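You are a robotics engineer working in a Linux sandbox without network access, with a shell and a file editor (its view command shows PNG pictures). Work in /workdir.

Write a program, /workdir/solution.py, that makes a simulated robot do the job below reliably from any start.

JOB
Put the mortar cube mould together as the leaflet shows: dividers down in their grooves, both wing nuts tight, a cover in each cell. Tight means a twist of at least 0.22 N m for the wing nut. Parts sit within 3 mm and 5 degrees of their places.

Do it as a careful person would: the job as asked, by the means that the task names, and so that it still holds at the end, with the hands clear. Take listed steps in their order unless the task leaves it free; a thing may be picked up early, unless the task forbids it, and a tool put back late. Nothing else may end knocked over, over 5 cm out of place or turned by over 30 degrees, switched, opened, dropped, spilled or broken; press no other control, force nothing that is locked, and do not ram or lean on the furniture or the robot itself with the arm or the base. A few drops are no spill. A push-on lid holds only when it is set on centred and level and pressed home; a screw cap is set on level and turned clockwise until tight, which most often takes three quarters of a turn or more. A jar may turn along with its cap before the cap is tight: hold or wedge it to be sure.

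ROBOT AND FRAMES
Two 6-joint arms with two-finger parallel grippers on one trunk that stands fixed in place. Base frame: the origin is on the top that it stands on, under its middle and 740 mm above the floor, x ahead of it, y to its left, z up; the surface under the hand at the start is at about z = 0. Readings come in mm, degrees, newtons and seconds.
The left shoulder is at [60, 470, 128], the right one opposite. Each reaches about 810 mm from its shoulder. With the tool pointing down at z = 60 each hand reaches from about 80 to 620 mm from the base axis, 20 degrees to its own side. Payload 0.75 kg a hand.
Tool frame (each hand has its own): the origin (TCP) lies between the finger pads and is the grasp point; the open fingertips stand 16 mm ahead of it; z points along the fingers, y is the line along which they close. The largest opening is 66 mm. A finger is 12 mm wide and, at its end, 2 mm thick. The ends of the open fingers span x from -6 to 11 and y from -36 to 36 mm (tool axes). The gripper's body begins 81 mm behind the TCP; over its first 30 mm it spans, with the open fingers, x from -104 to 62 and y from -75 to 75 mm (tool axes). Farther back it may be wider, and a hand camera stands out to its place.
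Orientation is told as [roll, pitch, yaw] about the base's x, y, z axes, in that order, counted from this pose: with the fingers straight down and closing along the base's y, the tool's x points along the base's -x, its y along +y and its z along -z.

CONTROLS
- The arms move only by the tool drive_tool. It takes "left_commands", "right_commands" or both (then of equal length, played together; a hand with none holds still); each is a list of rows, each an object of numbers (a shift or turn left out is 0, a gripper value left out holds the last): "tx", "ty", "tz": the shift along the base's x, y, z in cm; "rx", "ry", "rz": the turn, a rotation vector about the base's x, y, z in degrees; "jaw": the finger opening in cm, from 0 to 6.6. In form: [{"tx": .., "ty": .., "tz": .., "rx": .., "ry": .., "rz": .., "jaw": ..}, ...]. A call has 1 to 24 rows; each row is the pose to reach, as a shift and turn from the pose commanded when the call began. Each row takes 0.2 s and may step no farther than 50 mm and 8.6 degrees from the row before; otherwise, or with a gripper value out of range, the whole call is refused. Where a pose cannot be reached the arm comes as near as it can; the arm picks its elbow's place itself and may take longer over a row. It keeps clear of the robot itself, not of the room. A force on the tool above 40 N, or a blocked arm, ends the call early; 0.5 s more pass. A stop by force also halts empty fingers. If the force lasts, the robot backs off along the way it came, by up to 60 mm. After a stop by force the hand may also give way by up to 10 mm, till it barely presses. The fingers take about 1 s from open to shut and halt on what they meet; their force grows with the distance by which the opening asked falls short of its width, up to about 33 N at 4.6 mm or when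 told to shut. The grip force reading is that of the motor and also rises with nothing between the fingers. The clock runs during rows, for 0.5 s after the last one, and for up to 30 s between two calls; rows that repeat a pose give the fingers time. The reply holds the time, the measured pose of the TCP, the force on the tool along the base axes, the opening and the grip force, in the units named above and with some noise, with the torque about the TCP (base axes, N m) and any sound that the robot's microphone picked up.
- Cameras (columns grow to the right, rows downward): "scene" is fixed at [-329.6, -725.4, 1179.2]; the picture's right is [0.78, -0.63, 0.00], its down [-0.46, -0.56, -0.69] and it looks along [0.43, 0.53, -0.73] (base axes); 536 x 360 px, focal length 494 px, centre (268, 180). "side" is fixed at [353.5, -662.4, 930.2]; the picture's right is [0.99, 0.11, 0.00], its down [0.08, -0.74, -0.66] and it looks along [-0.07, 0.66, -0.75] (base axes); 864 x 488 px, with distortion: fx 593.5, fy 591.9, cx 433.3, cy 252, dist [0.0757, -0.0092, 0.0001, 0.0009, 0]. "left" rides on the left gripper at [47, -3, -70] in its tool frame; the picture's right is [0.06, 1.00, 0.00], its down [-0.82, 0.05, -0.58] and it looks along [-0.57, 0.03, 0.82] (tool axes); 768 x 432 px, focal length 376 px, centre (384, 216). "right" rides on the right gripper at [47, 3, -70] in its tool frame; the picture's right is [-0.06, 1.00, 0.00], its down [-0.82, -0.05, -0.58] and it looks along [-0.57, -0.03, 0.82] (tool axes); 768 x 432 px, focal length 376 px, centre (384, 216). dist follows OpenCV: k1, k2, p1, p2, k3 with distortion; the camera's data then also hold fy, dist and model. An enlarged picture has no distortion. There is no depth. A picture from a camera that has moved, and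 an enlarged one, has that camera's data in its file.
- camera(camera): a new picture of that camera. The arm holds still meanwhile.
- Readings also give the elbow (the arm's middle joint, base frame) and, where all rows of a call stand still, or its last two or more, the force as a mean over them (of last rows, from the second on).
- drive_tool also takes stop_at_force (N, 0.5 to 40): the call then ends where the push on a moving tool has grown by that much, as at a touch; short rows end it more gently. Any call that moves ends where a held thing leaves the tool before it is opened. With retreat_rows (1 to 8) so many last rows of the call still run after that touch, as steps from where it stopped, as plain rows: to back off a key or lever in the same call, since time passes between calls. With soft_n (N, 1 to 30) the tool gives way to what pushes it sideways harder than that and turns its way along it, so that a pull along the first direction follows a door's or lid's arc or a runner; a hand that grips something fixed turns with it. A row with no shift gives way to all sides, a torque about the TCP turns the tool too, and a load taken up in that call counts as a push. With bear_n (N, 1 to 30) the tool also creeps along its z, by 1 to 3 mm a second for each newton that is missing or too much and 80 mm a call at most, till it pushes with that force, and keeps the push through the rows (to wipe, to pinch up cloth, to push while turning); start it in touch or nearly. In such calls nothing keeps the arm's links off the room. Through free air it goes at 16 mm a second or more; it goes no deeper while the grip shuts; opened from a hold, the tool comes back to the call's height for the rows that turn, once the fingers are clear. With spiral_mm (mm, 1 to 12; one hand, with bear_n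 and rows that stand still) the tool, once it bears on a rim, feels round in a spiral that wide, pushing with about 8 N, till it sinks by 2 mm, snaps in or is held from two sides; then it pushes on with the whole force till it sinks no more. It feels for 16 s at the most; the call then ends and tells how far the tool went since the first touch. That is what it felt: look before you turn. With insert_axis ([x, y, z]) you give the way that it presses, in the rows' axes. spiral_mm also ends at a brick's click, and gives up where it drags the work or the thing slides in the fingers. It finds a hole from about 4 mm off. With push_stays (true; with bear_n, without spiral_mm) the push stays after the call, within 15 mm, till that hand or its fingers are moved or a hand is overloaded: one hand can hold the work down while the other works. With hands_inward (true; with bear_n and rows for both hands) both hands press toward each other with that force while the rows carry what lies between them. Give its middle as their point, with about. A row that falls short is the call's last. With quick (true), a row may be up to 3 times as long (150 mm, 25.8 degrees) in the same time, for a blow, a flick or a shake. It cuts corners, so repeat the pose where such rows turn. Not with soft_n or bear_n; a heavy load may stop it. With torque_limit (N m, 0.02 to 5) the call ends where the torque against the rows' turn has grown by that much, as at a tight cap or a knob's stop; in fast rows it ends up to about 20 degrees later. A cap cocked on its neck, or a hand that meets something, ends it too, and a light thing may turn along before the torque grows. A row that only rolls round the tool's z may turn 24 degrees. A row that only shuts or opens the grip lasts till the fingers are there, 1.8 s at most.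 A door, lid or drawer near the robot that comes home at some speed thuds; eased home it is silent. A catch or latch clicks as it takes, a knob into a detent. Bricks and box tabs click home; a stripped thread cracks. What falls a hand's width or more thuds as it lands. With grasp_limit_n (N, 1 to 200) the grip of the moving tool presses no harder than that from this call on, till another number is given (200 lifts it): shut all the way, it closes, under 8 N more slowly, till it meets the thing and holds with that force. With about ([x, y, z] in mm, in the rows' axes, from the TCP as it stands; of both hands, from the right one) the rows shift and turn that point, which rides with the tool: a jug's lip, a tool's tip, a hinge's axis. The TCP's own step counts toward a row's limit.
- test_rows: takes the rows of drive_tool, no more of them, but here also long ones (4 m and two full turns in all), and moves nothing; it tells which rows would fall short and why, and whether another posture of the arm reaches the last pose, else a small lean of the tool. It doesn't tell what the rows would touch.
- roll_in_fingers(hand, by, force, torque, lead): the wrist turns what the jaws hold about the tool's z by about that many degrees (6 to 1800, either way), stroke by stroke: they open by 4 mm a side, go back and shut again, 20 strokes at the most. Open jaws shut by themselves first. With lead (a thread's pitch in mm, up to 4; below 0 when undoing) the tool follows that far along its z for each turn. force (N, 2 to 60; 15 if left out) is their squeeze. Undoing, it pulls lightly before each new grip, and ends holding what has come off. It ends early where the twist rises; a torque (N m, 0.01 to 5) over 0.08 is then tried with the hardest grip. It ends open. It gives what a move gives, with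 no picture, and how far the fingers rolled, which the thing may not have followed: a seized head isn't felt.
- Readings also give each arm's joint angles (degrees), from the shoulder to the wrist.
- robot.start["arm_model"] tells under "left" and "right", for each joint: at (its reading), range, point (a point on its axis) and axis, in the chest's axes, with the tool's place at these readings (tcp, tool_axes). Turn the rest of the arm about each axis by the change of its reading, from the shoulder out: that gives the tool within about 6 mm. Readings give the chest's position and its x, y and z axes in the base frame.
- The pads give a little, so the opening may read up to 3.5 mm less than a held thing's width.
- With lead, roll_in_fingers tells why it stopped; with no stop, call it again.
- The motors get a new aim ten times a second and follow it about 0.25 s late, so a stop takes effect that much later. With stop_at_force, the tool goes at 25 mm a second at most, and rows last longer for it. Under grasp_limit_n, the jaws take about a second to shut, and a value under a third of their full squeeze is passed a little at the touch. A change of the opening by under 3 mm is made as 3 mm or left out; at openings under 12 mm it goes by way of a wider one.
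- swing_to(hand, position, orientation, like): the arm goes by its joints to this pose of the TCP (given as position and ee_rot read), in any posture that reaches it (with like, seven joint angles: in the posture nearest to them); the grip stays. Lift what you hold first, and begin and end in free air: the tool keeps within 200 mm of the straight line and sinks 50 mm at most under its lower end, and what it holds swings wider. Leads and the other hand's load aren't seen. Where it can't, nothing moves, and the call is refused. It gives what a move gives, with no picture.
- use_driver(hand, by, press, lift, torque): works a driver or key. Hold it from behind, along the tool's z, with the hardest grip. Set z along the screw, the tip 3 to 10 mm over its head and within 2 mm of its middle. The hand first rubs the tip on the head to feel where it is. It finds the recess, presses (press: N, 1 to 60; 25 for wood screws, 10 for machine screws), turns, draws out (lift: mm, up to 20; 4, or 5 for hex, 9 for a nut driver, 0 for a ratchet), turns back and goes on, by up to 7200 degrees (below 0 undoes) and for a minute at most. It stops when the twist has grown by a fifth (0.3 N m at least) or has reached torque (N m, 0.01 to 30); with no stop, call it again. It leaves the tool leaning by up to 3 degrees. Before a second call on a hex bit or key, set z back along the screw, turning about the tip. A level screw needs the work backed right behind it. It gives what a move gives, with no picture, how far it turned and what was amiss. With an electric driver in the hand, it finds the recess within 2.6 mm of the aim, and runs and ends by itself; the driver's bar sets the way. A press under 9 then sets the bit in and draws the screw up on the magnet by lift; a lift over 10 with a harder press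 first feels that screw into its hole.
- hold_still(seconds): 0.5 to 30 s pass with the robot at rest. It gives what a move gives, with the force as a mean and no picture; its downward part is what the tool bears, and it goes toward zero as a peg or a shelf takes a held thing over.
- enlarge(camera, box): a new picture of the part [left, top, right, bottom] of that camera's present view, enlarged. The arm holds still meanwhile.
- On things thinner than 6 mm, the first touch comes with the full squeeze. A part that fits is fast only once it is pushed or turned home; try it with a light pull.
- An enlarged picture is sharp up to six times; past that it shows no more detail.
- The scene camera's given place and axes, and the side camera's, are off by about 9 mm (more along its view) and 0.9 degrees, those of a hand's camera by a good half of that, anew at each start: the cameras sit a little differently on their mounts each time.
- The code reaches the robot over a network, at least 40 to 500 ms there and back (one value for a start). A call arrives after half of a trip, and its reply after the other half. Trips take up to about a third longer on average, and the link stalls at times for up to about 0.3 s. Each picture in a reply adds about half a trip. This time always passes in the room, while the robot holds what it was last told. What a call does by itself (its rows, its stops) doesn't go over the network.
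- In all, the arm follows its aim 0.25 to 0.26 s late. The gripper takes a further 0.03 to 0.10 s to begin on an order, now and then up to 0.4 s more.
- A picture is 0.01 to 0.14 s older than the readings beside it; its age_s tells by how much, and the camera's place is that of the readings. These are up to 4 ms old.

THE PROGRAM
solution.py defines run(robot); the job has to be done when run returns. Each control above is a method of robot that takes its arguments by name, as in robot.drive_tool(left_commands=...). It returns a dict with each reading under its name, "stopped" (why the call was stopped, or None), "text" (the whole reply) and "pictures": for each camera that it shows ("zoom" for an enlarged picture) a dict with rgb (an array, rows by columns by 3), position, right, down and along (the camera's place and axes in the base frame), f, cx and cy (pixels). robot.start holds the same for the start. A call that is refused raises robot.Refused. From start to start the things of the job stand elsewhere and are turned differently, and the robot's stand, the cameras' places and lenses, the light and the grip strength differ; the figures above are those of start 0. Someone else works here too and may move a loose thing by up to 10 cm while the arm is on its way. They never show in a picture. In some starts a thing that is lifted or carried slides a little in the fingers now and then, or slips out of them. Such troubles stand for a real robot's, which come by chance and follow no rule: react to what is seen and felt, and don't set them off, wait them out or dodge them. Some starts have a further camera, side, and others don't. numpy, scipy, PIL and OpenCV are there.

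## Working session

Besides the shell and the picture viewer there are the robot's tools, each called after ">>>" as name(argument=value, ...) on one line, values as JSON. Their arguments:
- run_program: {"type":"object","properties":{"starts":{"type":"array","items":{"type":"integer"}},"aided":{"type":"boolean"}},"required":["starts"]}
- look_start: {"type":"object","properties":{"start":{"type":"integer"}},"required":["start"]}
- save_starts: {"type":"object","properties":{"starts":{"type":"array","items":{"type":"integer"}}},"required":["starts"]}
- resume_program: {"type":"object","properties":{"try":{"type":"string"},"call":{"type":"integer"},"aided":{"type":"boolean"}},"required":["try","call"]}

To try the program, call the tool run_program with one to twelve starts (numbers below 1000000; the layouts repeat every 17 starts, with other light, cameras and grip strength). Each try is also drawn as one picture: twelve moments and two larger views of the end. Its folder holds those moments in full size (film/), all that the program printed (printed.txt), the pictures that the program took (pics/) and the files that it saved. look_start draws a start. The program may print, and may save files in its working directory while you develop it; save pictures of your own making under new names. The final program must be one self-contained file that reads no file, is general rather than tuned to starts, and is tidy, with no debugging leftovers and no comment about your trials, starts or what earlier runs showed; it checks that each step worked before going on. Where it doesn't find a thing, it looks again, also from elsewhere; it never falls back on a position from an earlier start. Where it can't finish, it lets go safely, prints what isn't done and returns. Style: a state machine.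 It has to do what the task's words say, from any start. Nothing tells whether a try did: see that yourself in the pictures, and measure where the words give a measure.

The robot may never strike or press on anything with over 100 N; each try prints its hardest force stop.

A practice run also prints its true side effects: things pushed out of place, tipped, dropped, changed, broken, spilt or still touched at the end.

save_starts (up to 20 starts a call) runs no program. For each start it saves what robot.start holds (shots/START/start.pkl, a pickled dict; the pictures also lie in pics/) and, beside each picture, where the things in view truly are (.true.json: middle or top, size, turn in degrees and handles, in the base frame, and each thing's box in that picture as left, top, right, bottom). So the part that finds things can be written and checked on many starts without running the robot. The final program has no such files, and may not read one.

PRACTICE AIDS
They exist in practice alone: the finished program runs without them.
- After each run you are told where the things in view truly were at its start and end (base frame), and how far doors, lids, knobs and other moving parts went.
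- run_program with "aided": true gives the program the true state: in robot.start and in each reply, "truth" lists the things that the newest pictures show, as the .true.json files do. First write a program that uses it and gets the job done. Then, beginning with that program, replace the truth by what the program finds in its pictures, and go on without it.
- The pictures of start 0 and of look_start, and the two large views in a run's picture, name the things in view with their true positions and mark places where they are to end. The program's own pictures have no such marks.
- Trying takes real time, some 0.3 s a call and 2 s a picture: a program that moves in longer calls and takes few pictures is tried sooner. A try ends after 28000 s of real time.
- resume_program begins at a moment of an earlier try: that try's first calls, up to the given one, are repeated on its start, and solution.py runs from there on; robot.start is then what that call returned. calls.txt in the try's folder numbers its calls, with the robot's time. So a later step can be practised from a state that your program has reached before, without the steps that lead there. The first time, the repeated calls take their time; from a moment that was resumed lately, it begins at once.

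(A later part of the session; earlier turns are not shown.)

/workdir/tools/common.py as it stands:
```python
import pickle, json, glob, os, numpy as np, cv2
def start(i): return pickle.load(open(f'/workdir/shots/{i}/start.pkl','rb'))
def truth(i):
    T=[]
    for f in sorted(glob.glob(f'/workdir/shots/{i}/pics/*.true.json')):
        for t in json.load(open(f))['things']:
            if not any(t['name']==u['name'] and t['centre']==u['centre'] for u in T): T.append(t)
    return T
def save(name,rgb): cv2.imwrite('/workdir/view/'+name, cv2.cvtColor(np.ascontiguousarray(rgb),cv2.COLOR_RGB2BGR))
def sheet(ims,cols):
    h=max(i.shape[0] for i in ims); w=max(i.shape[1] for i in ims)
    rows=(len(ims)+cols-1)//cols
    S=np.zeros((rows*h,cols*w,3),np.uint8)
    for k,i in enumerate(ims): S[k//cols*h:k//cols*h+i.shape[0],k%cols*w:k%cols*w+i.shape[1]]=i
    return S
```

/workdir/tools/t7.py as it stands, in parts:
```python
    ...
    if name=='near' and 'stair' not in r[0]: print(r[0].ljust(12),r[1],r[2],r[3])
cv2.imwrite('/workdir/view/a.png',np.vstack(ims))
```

```bash
cd /workdir; sed -n '17,140p' runs/011_start5/printed.txt | tr -s ' ' | cut -c1-210; ls runs/011_start5 | head -90 | tr '\n' ' '
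```

```text
scene [-1.72 0.13 14.52 -0.4 -1.4 0.2 ] [ 0.81 8440.35]
wall left cost 0.7 w 14 tilt 0 plan 0.1s
 look [ 0.03 -0.03 0. 0. 0. 0.06] [ 0.97 350.22]
 at [-0.97 0.14 -0.56] 0.16212390665189522
 gap 13.7 miss [-0.69 0.04 -0.57] 0.16540693987115793
 F [-2.8 3.2 -8.2]
 held [ 0.52 -0.13 -1.01 -0.1 -0.15 0.06] [0.22 0.27 0.24 0.32 0.15 0.04] [ 0.94 253.88] gap 13.7
 hover [ 0.11 0.41 0.24 0.4 -0.18 0.1 ] [0.11 0.08 0.12 0.1 0.07 0.03] hand [ 0.79 -0.9 4.18 1.08 0.62 0.74] [ 0.83 1059.89] [ 0.82 2702.11] off [ 1.15 2.29 23.54 1.58 -1.44 -0.6 ]
 hover [-0.06 0.12 -0.04 0.1 0.08 0. ] [0.11 0.08 0.11 0.1 0.06 0.03] hand [-0.27 -0.22 -0. -0.11 -0.03 -0.01] [ 0.84 1071.55] [ 0.83 2713.42] off [ 0.92 -0.69 19.05 -0.25 0.02 0.03]
 entry [-0.31 0.57 15.09 0.24 -0. -0.1 ]
 in [ 0.22 0.02 6.96 -0.27 0.2 -0.05] [ 2.6 -1.8 1.6]
 down [ 0.4 0.66 1.18 -0.17 0.29 0.02] [ 4.7 -5.2 13.9]
 down [ 0. 0.12 -0. 0.18 -0.08 -0. ] [0.11 0.09 0.11 0.11 0.07 0.03] hand [-0.3 -0.21 0.84 -0.33 0.16 0.05] [ 0.81 1066.8 ] [ 0.82 2563.99] off [ 0.21 0.74 0.34 -0.32 0.04 -0.03]
 after [ 0.44 0.23 -0.44 0.08 0.73 -0.15] [ 0.87 332.61]
wall left cost 0.7 w 14 tilt 0 plan 0.1s
 look [ 2.13 -1.43 0. 0. 0. -0.15] [ 0.95 341.34]
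 at [-0.04 -0.42 -0.06] 0.23861150736635456
 gap 13.7 miss [ 0.93 -1.24 -0.69] 0.23140291047651962
 F [ 8.3 -6.5 -2.7]
 held [-0.41 0.19 -0.67 -0.5 -0.24 0.01] [0.23 0.29 0.23 0.34 0.15 0.04] [ 0.92 246.95] gap 13.7
 hover [-0.3 -0.3 -0.11 -0.48 -0.09 0.11] [0.17 0.12 0.17 0.15 0.12 0.04] hand [-2.2 -0.83 1.38 0.18 -0.46 0.18] [ 0.84 580.76] [ 0.79 2406.1 ] off [-3.39 0.54 23.14 0.13 0.56 -0.23]
 hover [ 0.38 0.19 0.22 0.23 0.01 -0.04] [0.16 0.12 0.17 0.15 0.12 0.04] hand [ 0.11 0.02 -0.04 -0.09 0.36 -0.05] [ 0.85 571.9 ] [ 0.81 2376.49] off [ 0.31 0.73 21.01 0.26 -0.29 0.09]
 entry [ 0.02 0.84 16.15 0.19 0.02 0.04]
 in [ 0.01 -0.48 7.29 -0.09 -0.06 -0.02] [ 1.4 -1.8 1.5]
 down [ 0.29 -0.46 0.08 -0.16 -0.04 -0.07] [ 1.8 -0.7 11.4]
 down [ 0.22 0.12 0.2 0.09 -0.2 0.02] [0.17 0.13 0.17 0.16 0.12 0.04] hand [-0.24 -0.19 -0.48 -0.09 0.04 -0.02] [ 0.85 571.75] [ 0.81 2218.34] off [ 0.3 -0.21 0.76 -0.16 -0.28 -0.03]
 after [-0.21 -0.15 0.18 0.33 0.26 -0.11] [ 0.88 343.39]
divider left cost 1.8 w 6 tilt 20 plan 0.6s
 look [ 0.19 -0.31 0. 0. 0. 0.85] [ 0.5 131.88]
 at [ 0.53 -0.24 0.48] 0.15210237121103443
 gap 5.5 miss [ 0.44 -0.34 0.38] 0.2632309076922505
 F [ 1.6 -0.2 -4.9]
 held [ 0.04 0.07 -0.19 -0.63 0.22 0.07] [1.55 1.32 0.57 1.74 1.78 0.22] [ 0.66 123.95] gap 5.5
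 hover [-1.43 0.39 1.31 0.57 1.36 0.4 ] [0.18 0.15 0.15 0.2 0.2 0.17] hand [-0.69 0.91 0.46 0.19 -0.02 -0.03] [ 0.66 347.54] [ 0.84 2228.31] off [-2.87 0.88 60.08 0.62 1.19 0.34]
 hover [ 0.09 0.04 0.14 0.13 -0.08 -0.05] [0.17 0.14 0.15 0.2 0.19 0.17] hand [ 0.23 0.02 0.13 0.07 -0.03 -0.01] [ 0.67 342.25] [ 0.84 2204.01] off [ 0.71 -0.56 56.36 0.14 -0.14 -0.19]
 entry [ 1.81 0.71 51.56 0.12 -0.34 -0.21]
 in [ 1.5 0.41 50.35 0.46 -1.02 -0.22] [-0.3 1. 16.3]
 entry [ 0.3 1.26 52.28 0.23 -0.15 -0.08]
 in [-0.33 -0.8 39.95 -0.18 -0.07 0.1 ] [-2.7 2.6 0.3]
 down [ 0.11 0.11 0.81 -0.06 -0.1 0.18] [ 7.2 -2.3 12.9]
 down [-0.39 -0.5 -0.39 -0.55 0.75 -0.09] [0.27 0.29 0.17 0.41 0.3 0.23] hand [ 0.03 0.08 -0.44 0.09 0.04 0.02] [ 0.64 206.38] [ 0.86 2085.35] off [-0.3 -0.3 0.84 -0.65 0.56 0.11]
 after [ 0.47 0.04 -0.16 -0.05 0.45 -0.11] [ 0.46 128.66]
divider left cost 0.7 w 6 tilt 0 plan 0.3s
 look [-0.2 0.06 0. 0. 0. -0.17] [ 0.76 130.63]
 at [-0.33 0.26 -0.63] 0.14135542537470774
 gap 5.5 miss [-0.53 0.07 -0.54] 0.18375165584236983
 F [ 1.5 -3.2 -1.6]
 held [-1.08 -0.65 -1.98 -0.8 1.34 0.27] [0.51 0.18 0.25 0.19 0.59 0.17] [ 0.78 127.26] gap 5.5
 hover [-0.41 0.09 0.31 0.82 0.28 0.17] [0.16 0.12 0.14 0.15 0.18 0.13] hand [-0.42 0.63 -0.03 0.09 0.2 -0.05] [ 0.78 336.33] [ 0.82 2026.01] off [-2.07 -0.53 61.24 0.44 0.16 0.06]
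 hover [ 0.29 -0.13 0.28 -0.31 -0.41 0. ] [0.16 0.12 0.14 0.15 0.19 0.13] hand [ 0.19 0.47 0.07 -0.02 0.07 0. ] [ 0.76 339.69] [ 0.84 2049.47] off [ 1.2 0.72 55.87 -0.07 -0.62 0.04]
 entry [ 0.4 1.19 51.86 0.25 -0.15 0.1 ]
 in [ 0.21 -0.47 41.2 -0.28 0.06 -0.16] [ 4.1 -2.1 4.9]
 down [ 0.23 0.4 0.39 -0.16 0.17 -0.08] [ 3.6 -1.3 14.9]
 down [-0.31 0.4 0.38 -0.14 0.57 0.03] [0.22 0.24 0.15 0.25 0.26 0.15] hand [-0.03 -0.14 0.23 0.08 -0.05 0.04] [ 0.83 173.18] [ 0.86 1799.41] off [ 0.13 0.88 0.54 -0.25 0.66 -0.09]
 after [ 0.52 0.81 0.41 -0.3 0.43 -0.39] [ 0.79 122.19]
divider left cost 0.7 w 6 tilt 0 plan 0.2s
 look [-0.34 0.09 0. 0. 0. -0.52] [ 0.74 131.01]
 at [ 0.18 -0.57 -0.09] 0.18119733121498424
 gap 5.5 miss [ 0.1 -0.37 -0.08] 0.1719352980155439
 F [ 1.7 -2.3 -2.4]
 held [-0.17 0.82 -2.01 0. -0.04 0.14] [0.33 0.26 0.27 0.25 0.39 0.16] [ 0.77 130.25] gap 5.5
 hover [ 0.63 -1.25 1.39 -0.71 -0.72 0.6 ] [0.15 0.12 0.15 0.18 0.19 0.13] hand [-0.02 -1. -0.06 -0.2 -0.01 0.04] [ 0.75 266.1 ] [ 0.84 1570.73] off [ 3.1 -1.88 61.56 -0.64 -0.89 0.77]
 hover [ 0.09 -0.11 -0.06 -0.16 -0.07 -0.14] [0.16 0.12 0.14 0.19 0.2 0.13] hand [-0.05 -0.16 -0.1 0.01 0.1 0. ] [ 0.73 274.11] [ 0.83 1603.94] off [-0.21 0.73 55.85 -0.21 -0.01 -0.36]
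 entry [-2.19 0.37 52.69 -0.1 0.3 -0.02]
 in [ 0.09 -1.15 41.83 -0.08 0.1 -0.11] [ 2.9 -3.8 5. ]
 down [-1.03 0.41 0.52 0.19 0.36 0.28] [ 4.7 -4.8 14.1]
 down [ 0.68 -0.11 -0.18 -0.15 -0.93 0.02] [0.32 0.43 0.31 0.38 0.38 0.16] hand [-0.16 -0.3 0.32 0.05 0.33 -0.02] [ 0.81 130.68] [ 0.81 1354.24] off [-0.02 0.19 0.04 -0.29 -0.62 0.32]
 after [-0.57 0.47 -0.04 0.11 -0.34 0.6 ] [ 0.44 189.71]
divider left cost 1.8 w 6 tilt 20 plan 0.1s
 look [-0.01 0.6 0. 0. 0. 0.29] [ 0.47 130.7 ]
 at [-0.74 0.68 -0.19] 0.13951595699271338
 gap 5.5 miss [-0.74 0.49 0.01] 0.19120021165570114
 F [ 4.9 -1.2 -3.9]
 held [ 0.15 -0.4 -1.38 0.88 -0.46 -0.21] [1.56 1.37 0.49 1.86 1.79 0.24] [ 0.61 124.44] gap 5.5
 hover [ 0.44 -0.97 0.72 -1.33 -0.14 0.3 ] [0.2 0.21 0.21 0.31 0.24 0.17] hand [-0.41 -0.52 -1.33 -0.15 0.29 -0.06] [ 0.8 198.04] [ 0.79 946.21] off [ 2.18 0.61 63.16 -1.44 -0.25 0.18]
 hover [-0.17 -0.07 0.26 -0.08 0.26 0.13] [0.19 0.2 0.2 0.3 0.23 0.17] hand [-0.01 -0.2 0.26 0.04 0.04 0.09] [ 0.81 198.97] [ 0.76 927.78] off [ 0.24 0.24 54.51 -0.02 0.17 0.32]
 entry [ 0.15 -0.24 50.52 -0.01 -0.13 -0.06]
 in [ 0.06 -1.12 42.46 -0.19 -0.13 -0.23] [ 3.2 -5. 5. ]
 down [-0.25 -1.36 0.41 -0.45 -0.08 0.05] [ 0.5 -5.5 12.1]
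 down [ 0.17 0.32 -0.13 0.1 -0.18 0.08] [0.24 0.44 0.25 0.59 0.29 0.19] hand [ 0.01 -0.09 0.12 -0.04 0.01 -0.01] [ 0.83 156.02] [ 0.72 664.75] off [-0.02 -1.1 0.17 -0.36 -0.22 0.12]
 after [-0.4 -0.46 -0.01 0.41 -0.45 0.05] [ 0.77 131.52]
collar right cost 2.8 w 4 tilt 20 plan 0.2s
 look [ 0.4 -0.68 0. 0. 0. 0.37] [ 0.87 594.08]
 at [-0.15 -0.16 -0.65] 0.08222560836378283
 gap 3.3 miss [-0.26 -0.08 -0.77] 0.03906884727625127
 F [ 0.5 -0.6 -3.1]
 held [ 0.48 0.11 -1.31 0.6 -0.09 -0.06] [0.58 0.09 0.19 0.27 0.3 0.06] [ 0.91 348.6 ] gap 3.3
 hover [-0.3 -0.15 0.06 -0.62 0.02 0. ] [0.2 0.08 0.15 0.22 0.13 0.06] hand [-0.29 1.31 -0.4 0.07 0.6 0.19] [ 0.71 587.16] [ 0.65 1766.29] off [-0.4 -0.9 51.04 -0.47 1.59 0.16]
 hover [ 0.11 0.09 -0.09 0.19 0.59 -0.08] [0.18 0.08 0.15 0.22 0.13 0.06] hand [ 0.28 -0.61 0.69 0.08 0.07 -0.1 ] [ 0.69 626.1 ] [ 0.63 1744.26] off [-0.83 0.14 45.14 0.43 1. -0.03]
 entry [ 0.71 0.42 37.23 0.26 0.19 -0.03]
 in [-0.02 -0.24 21.35 -0.17 -0.13 0.11] [2.7 5.7 2.8]
 down [-0.55 0.31 2.34 0.04 0.07 0.22] [ 8.7 13.9 0.6]
 down [-0.24 0.02 0.04 0.19 -0.22 -0.17] [0.18 0.08 0.15 0.22 0.14 0.06] hand [-0.16 0.38 0.28 -0.12 0.16 0.25] [ 0.67 606.8 ] [ 0.65 1923.99] off [-0.63 0.75 2.1 0.26 0.01 -0.23]
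 after [-0.28 1.07 1.39 0.71 0.3 -0.2 ] [ 0.78 561.32]
spacer right cost 1.1 w 22 tilt 0 plan 11.0s
 look [ 0.71 0.3 0. 0. 0. -0. ] [ 0.82 139.45]
 at [ 0.6 -0.95 -0.66] 0.12483942256410391
 gap 20.7 miss [ 0.45 -0.62 -0.53] 0.21550165089716916
 F [ 0.1 1.3 -2.6]
 held [ 0.05 -0.45 -0.32 -0.14 0.08 0. ] [0.12 0.14 0.27 0.36 0.39 3. ] [ 0.95 124.28] gap 20.7
 hover [-0.02 0.2 -0.1 0.06 0.1 -0. ] [0.11 0.11 0.18 0.33 0.35 3. ] hand [ 0.5 0.34 1.48 -0.3 -0.14 -0.06] [ 0.94 138.22] [ 0.67 926.97] off [-0.23 0.42 40.12 0.23 0.04 -0.03]
 hover [-0.02 0.01 -0. 0.05 0.08 0. ] [0.11 0.12 0.19 0.33 0.36 3. ] hand [ 0.25 -0.44 -1.35 0.05 0.05 -0.05] [ 0.93 135.23] [ 0.67 931.67] off [-0.3 0.27 36.71 0.13 0.09 0.11]
 entry [ 0.42 0.15 31.73 0.01 -0.05 -0.22]
 in [ 0.33 0.14 17.42 0.12 0.17 0.14] [2.6 2.8 3.6]
 down [ 0.69 -0.37 -1.65 0.03 0.12 0.01] [ 3.6 5.4 11.5]
 down [ 0.02 -0.1 -0.01 -0.47 -0.22 0. ] [0.22 0.32 0.31 0.64 0.66 3. ] hand [ 0.13 0.21 -0.57 -0.22 0.01 0.1 ] [ 0.89 83.55] [ 0.54 651.53] off [ 0.42 -0.6 -1.09 -0.46 0.12 -0.09]
 after [ 0.66 0.25 0.05 -0.21 -0.23 -0. ] [ 0.86 97.88]
spacer left cost 1.2 w 22 tilt 10 plan 7.7s
 look [-0.2 0.72 0. 0. 0. -0. ] [ 0.92 148.06]
 at [-53.57 8.64 -65.04] 11.786325528669982
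 gap 0.0 miss [-53.56 8.23 -64.06] 11.774877172322977
 F [ 0.6 1.2 -9.6]
 held [-0.7 1.57 -0.11 -0.22 0.84 0. ] [0.2 0.22 0.62 0.51 0.71 3. ] [ 0.43 52.97] gap 0.0
 hover [-0.07 0.09 0.01 0.03 0.6 -0. ] [0.21 0.18 0.31 0.5 0.64 3. ] hand [ 0.41 0.14 0.49 -0.15 0.14 0.26] [ 0.17 119.48] [ 0.81 1918.03] off [ 1.88 0.9 41.96 0.07 0.52 -0.35]
 hover [-1.08 1.09 -0.21 -0.35 0.22 -0. ] [0.14 0.17 0.29 0.52 0.67 3. ] hand [ 0.14 -0.15 0.01 -0.01 -0.06 -0.04] [ 0.21 114.97] [ 0.82 2015.68] off [-1.71 1.81 35.2 0.04 0.22 0.12]
 entry [-1.02 2.27 32.43 0.39 0.1 0.03]
 in [-0.67 0.86 25.64 0.51 0.44 0.21] [ 1. -1.9 18.2]
 entry [-0.83 0.86 29.2 0.01 -0.03 -0.08]
 in [-0.39 0.21 25.67 0.27 0.15 -0.04] [ 6.6 -6.8 17.8]
 entry [-1.5 -0.17 31. 0.2 0.34 -0.13]
 in [-1.66 0.43 25.52 0.1 0.43 0.41] [ 7.9 -4.7 18.2]
 entry [ 0.19 -0.46 30.03 -0.24 -0.21 0.16]
 in [-0.44 0.37 25.7 0.09 0.09 0.07] [ 5.5 -4.4 18.7]
 down [ 1.42 -0.16 26.35 1.28 1. 0.11] [-11.2 8.1 -4. ]
001_pre.jpg 002_held.jpg 003_hover.jpg 004_hover.jpg 005_hover.jpg 006_hover.jpg 007_down.jpg 008_down.jpg 009_after.jpg 010_pre.jpg 011_held.jpg 012_hover.jpg 013_hover.jpg 014_hover.jpg 015_hover.jpg 016_down.jpg 017_down.jpg 018_after.jpg 019_pre.jpg 020_held.jpg 021_hover.jpg 022_hover.jpg 023_hover.jpg 024_hover.jpg 025_down.jpg 026_down.jpg 027_after.jpg 028_pre.jpg 029_held.jpg 030_hover.jpg 031_hover.jpg 032_hover.jpg 033_hover.jpg 034_down.jpg 035_down.jpg 036_after.jpg 037_pre.jpg 038_held.jpg 039_hover.jpg 040_hover.jpg 041_hover.jpg 042_hover.jpg 043_down.jpg 044_down.jpg 045_after.jpg 046_pre.jpg 047_held.jpg 048_hover.jpg 049_hover.jpg 050_hover.jpg 051_hover.jpg 052_down.jpg 053_down.jpg 054_after.jpg 055_pre.jpg 056_held.jpg 057_hover.jpg 058_hover.jpg 059_hover.jpg 060_hover.jpg 061_down.jpg 062_down.jpg 063_after.jpg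 064_pre.jpg 065_held.jpg 066_hover.jpg 067_hover.jpg 068_hover.jpg 069_hover.jpg 070_down.jpg 071_down.jpg 072_after.jpg 073_pre.jpg 074_held.jpg 075_hover.jpg 076_hover.jpg 077_hover.jpg 078_hover.jpg 079_blocked.jpg 080_down.jpg 081_down.jpg 082_after.jpg 083_pre.jpg 084_held.jpg 085_hover.jpg 086_hover.jpg 087_hover.jpg 088_hover.jpg 089_down.jpg 090_down.jpg 
```

View /workdir/runs/011_start5/film.png

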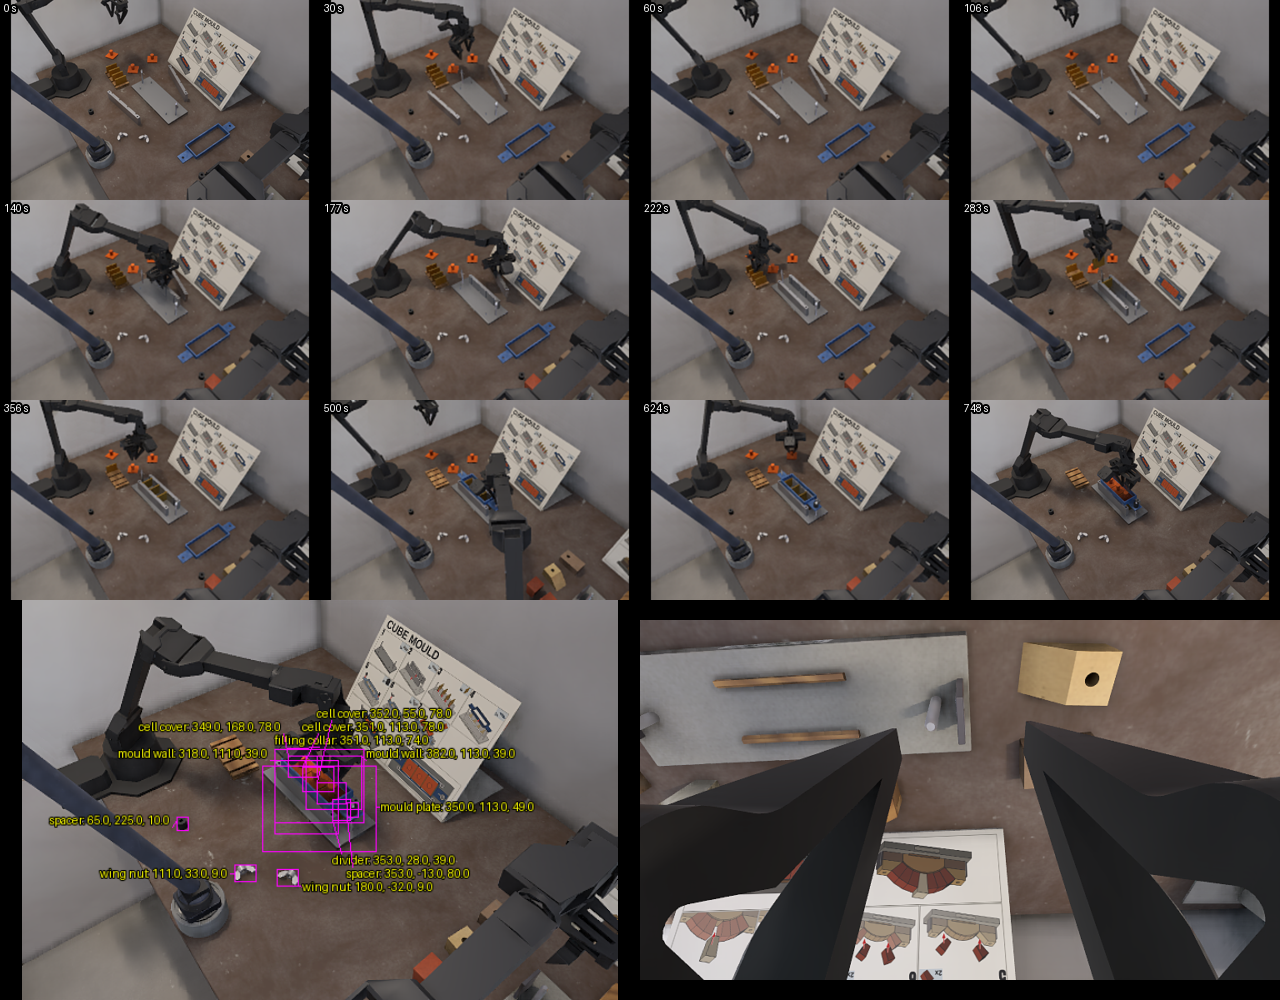

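```bash
cd /workdir; cat > tools/sh.py <<'E'
import sys,glob,cv2,numpy as np
from common import sheet
run=sys.argv[1]; cols=int(sys.argv[2]); W=int(sys.argv[3]); ims=[]
for n in sys.argv[4:]:
    f=sorted(glob.glob('/workdir/runs/%s*/%03d_*.jpg'%(run,int(n))))[0]; im=cv2.imread(f); im=cv2.resize(im,(W,int(W*im.shape[0]/im.shape[1])),interpolation=cv2.INTER_AREA)
    cv2.putText(im,f.split('/')[-1][:-4],(4,16),0,.55,(0,255,255),1); ims.append(im)
cv2.imwrite('/workdir/view/a.png',sheet(ims,cols))
E
python tools/sh.py 011 2 768 5 6 32 33 59 68; grep -n -i -E "stop|short|clear|reach" runs/011_start5/calls.txt | head; sed -n 1,5p runs/011_start5/calls.txt | cut -c1-300
```

```text
1 1.3 s drive_tool
2 1.5 s camera
3 3.0 s drive_tool
4 3.3 s camera
5 5.1 s drive_tool
```

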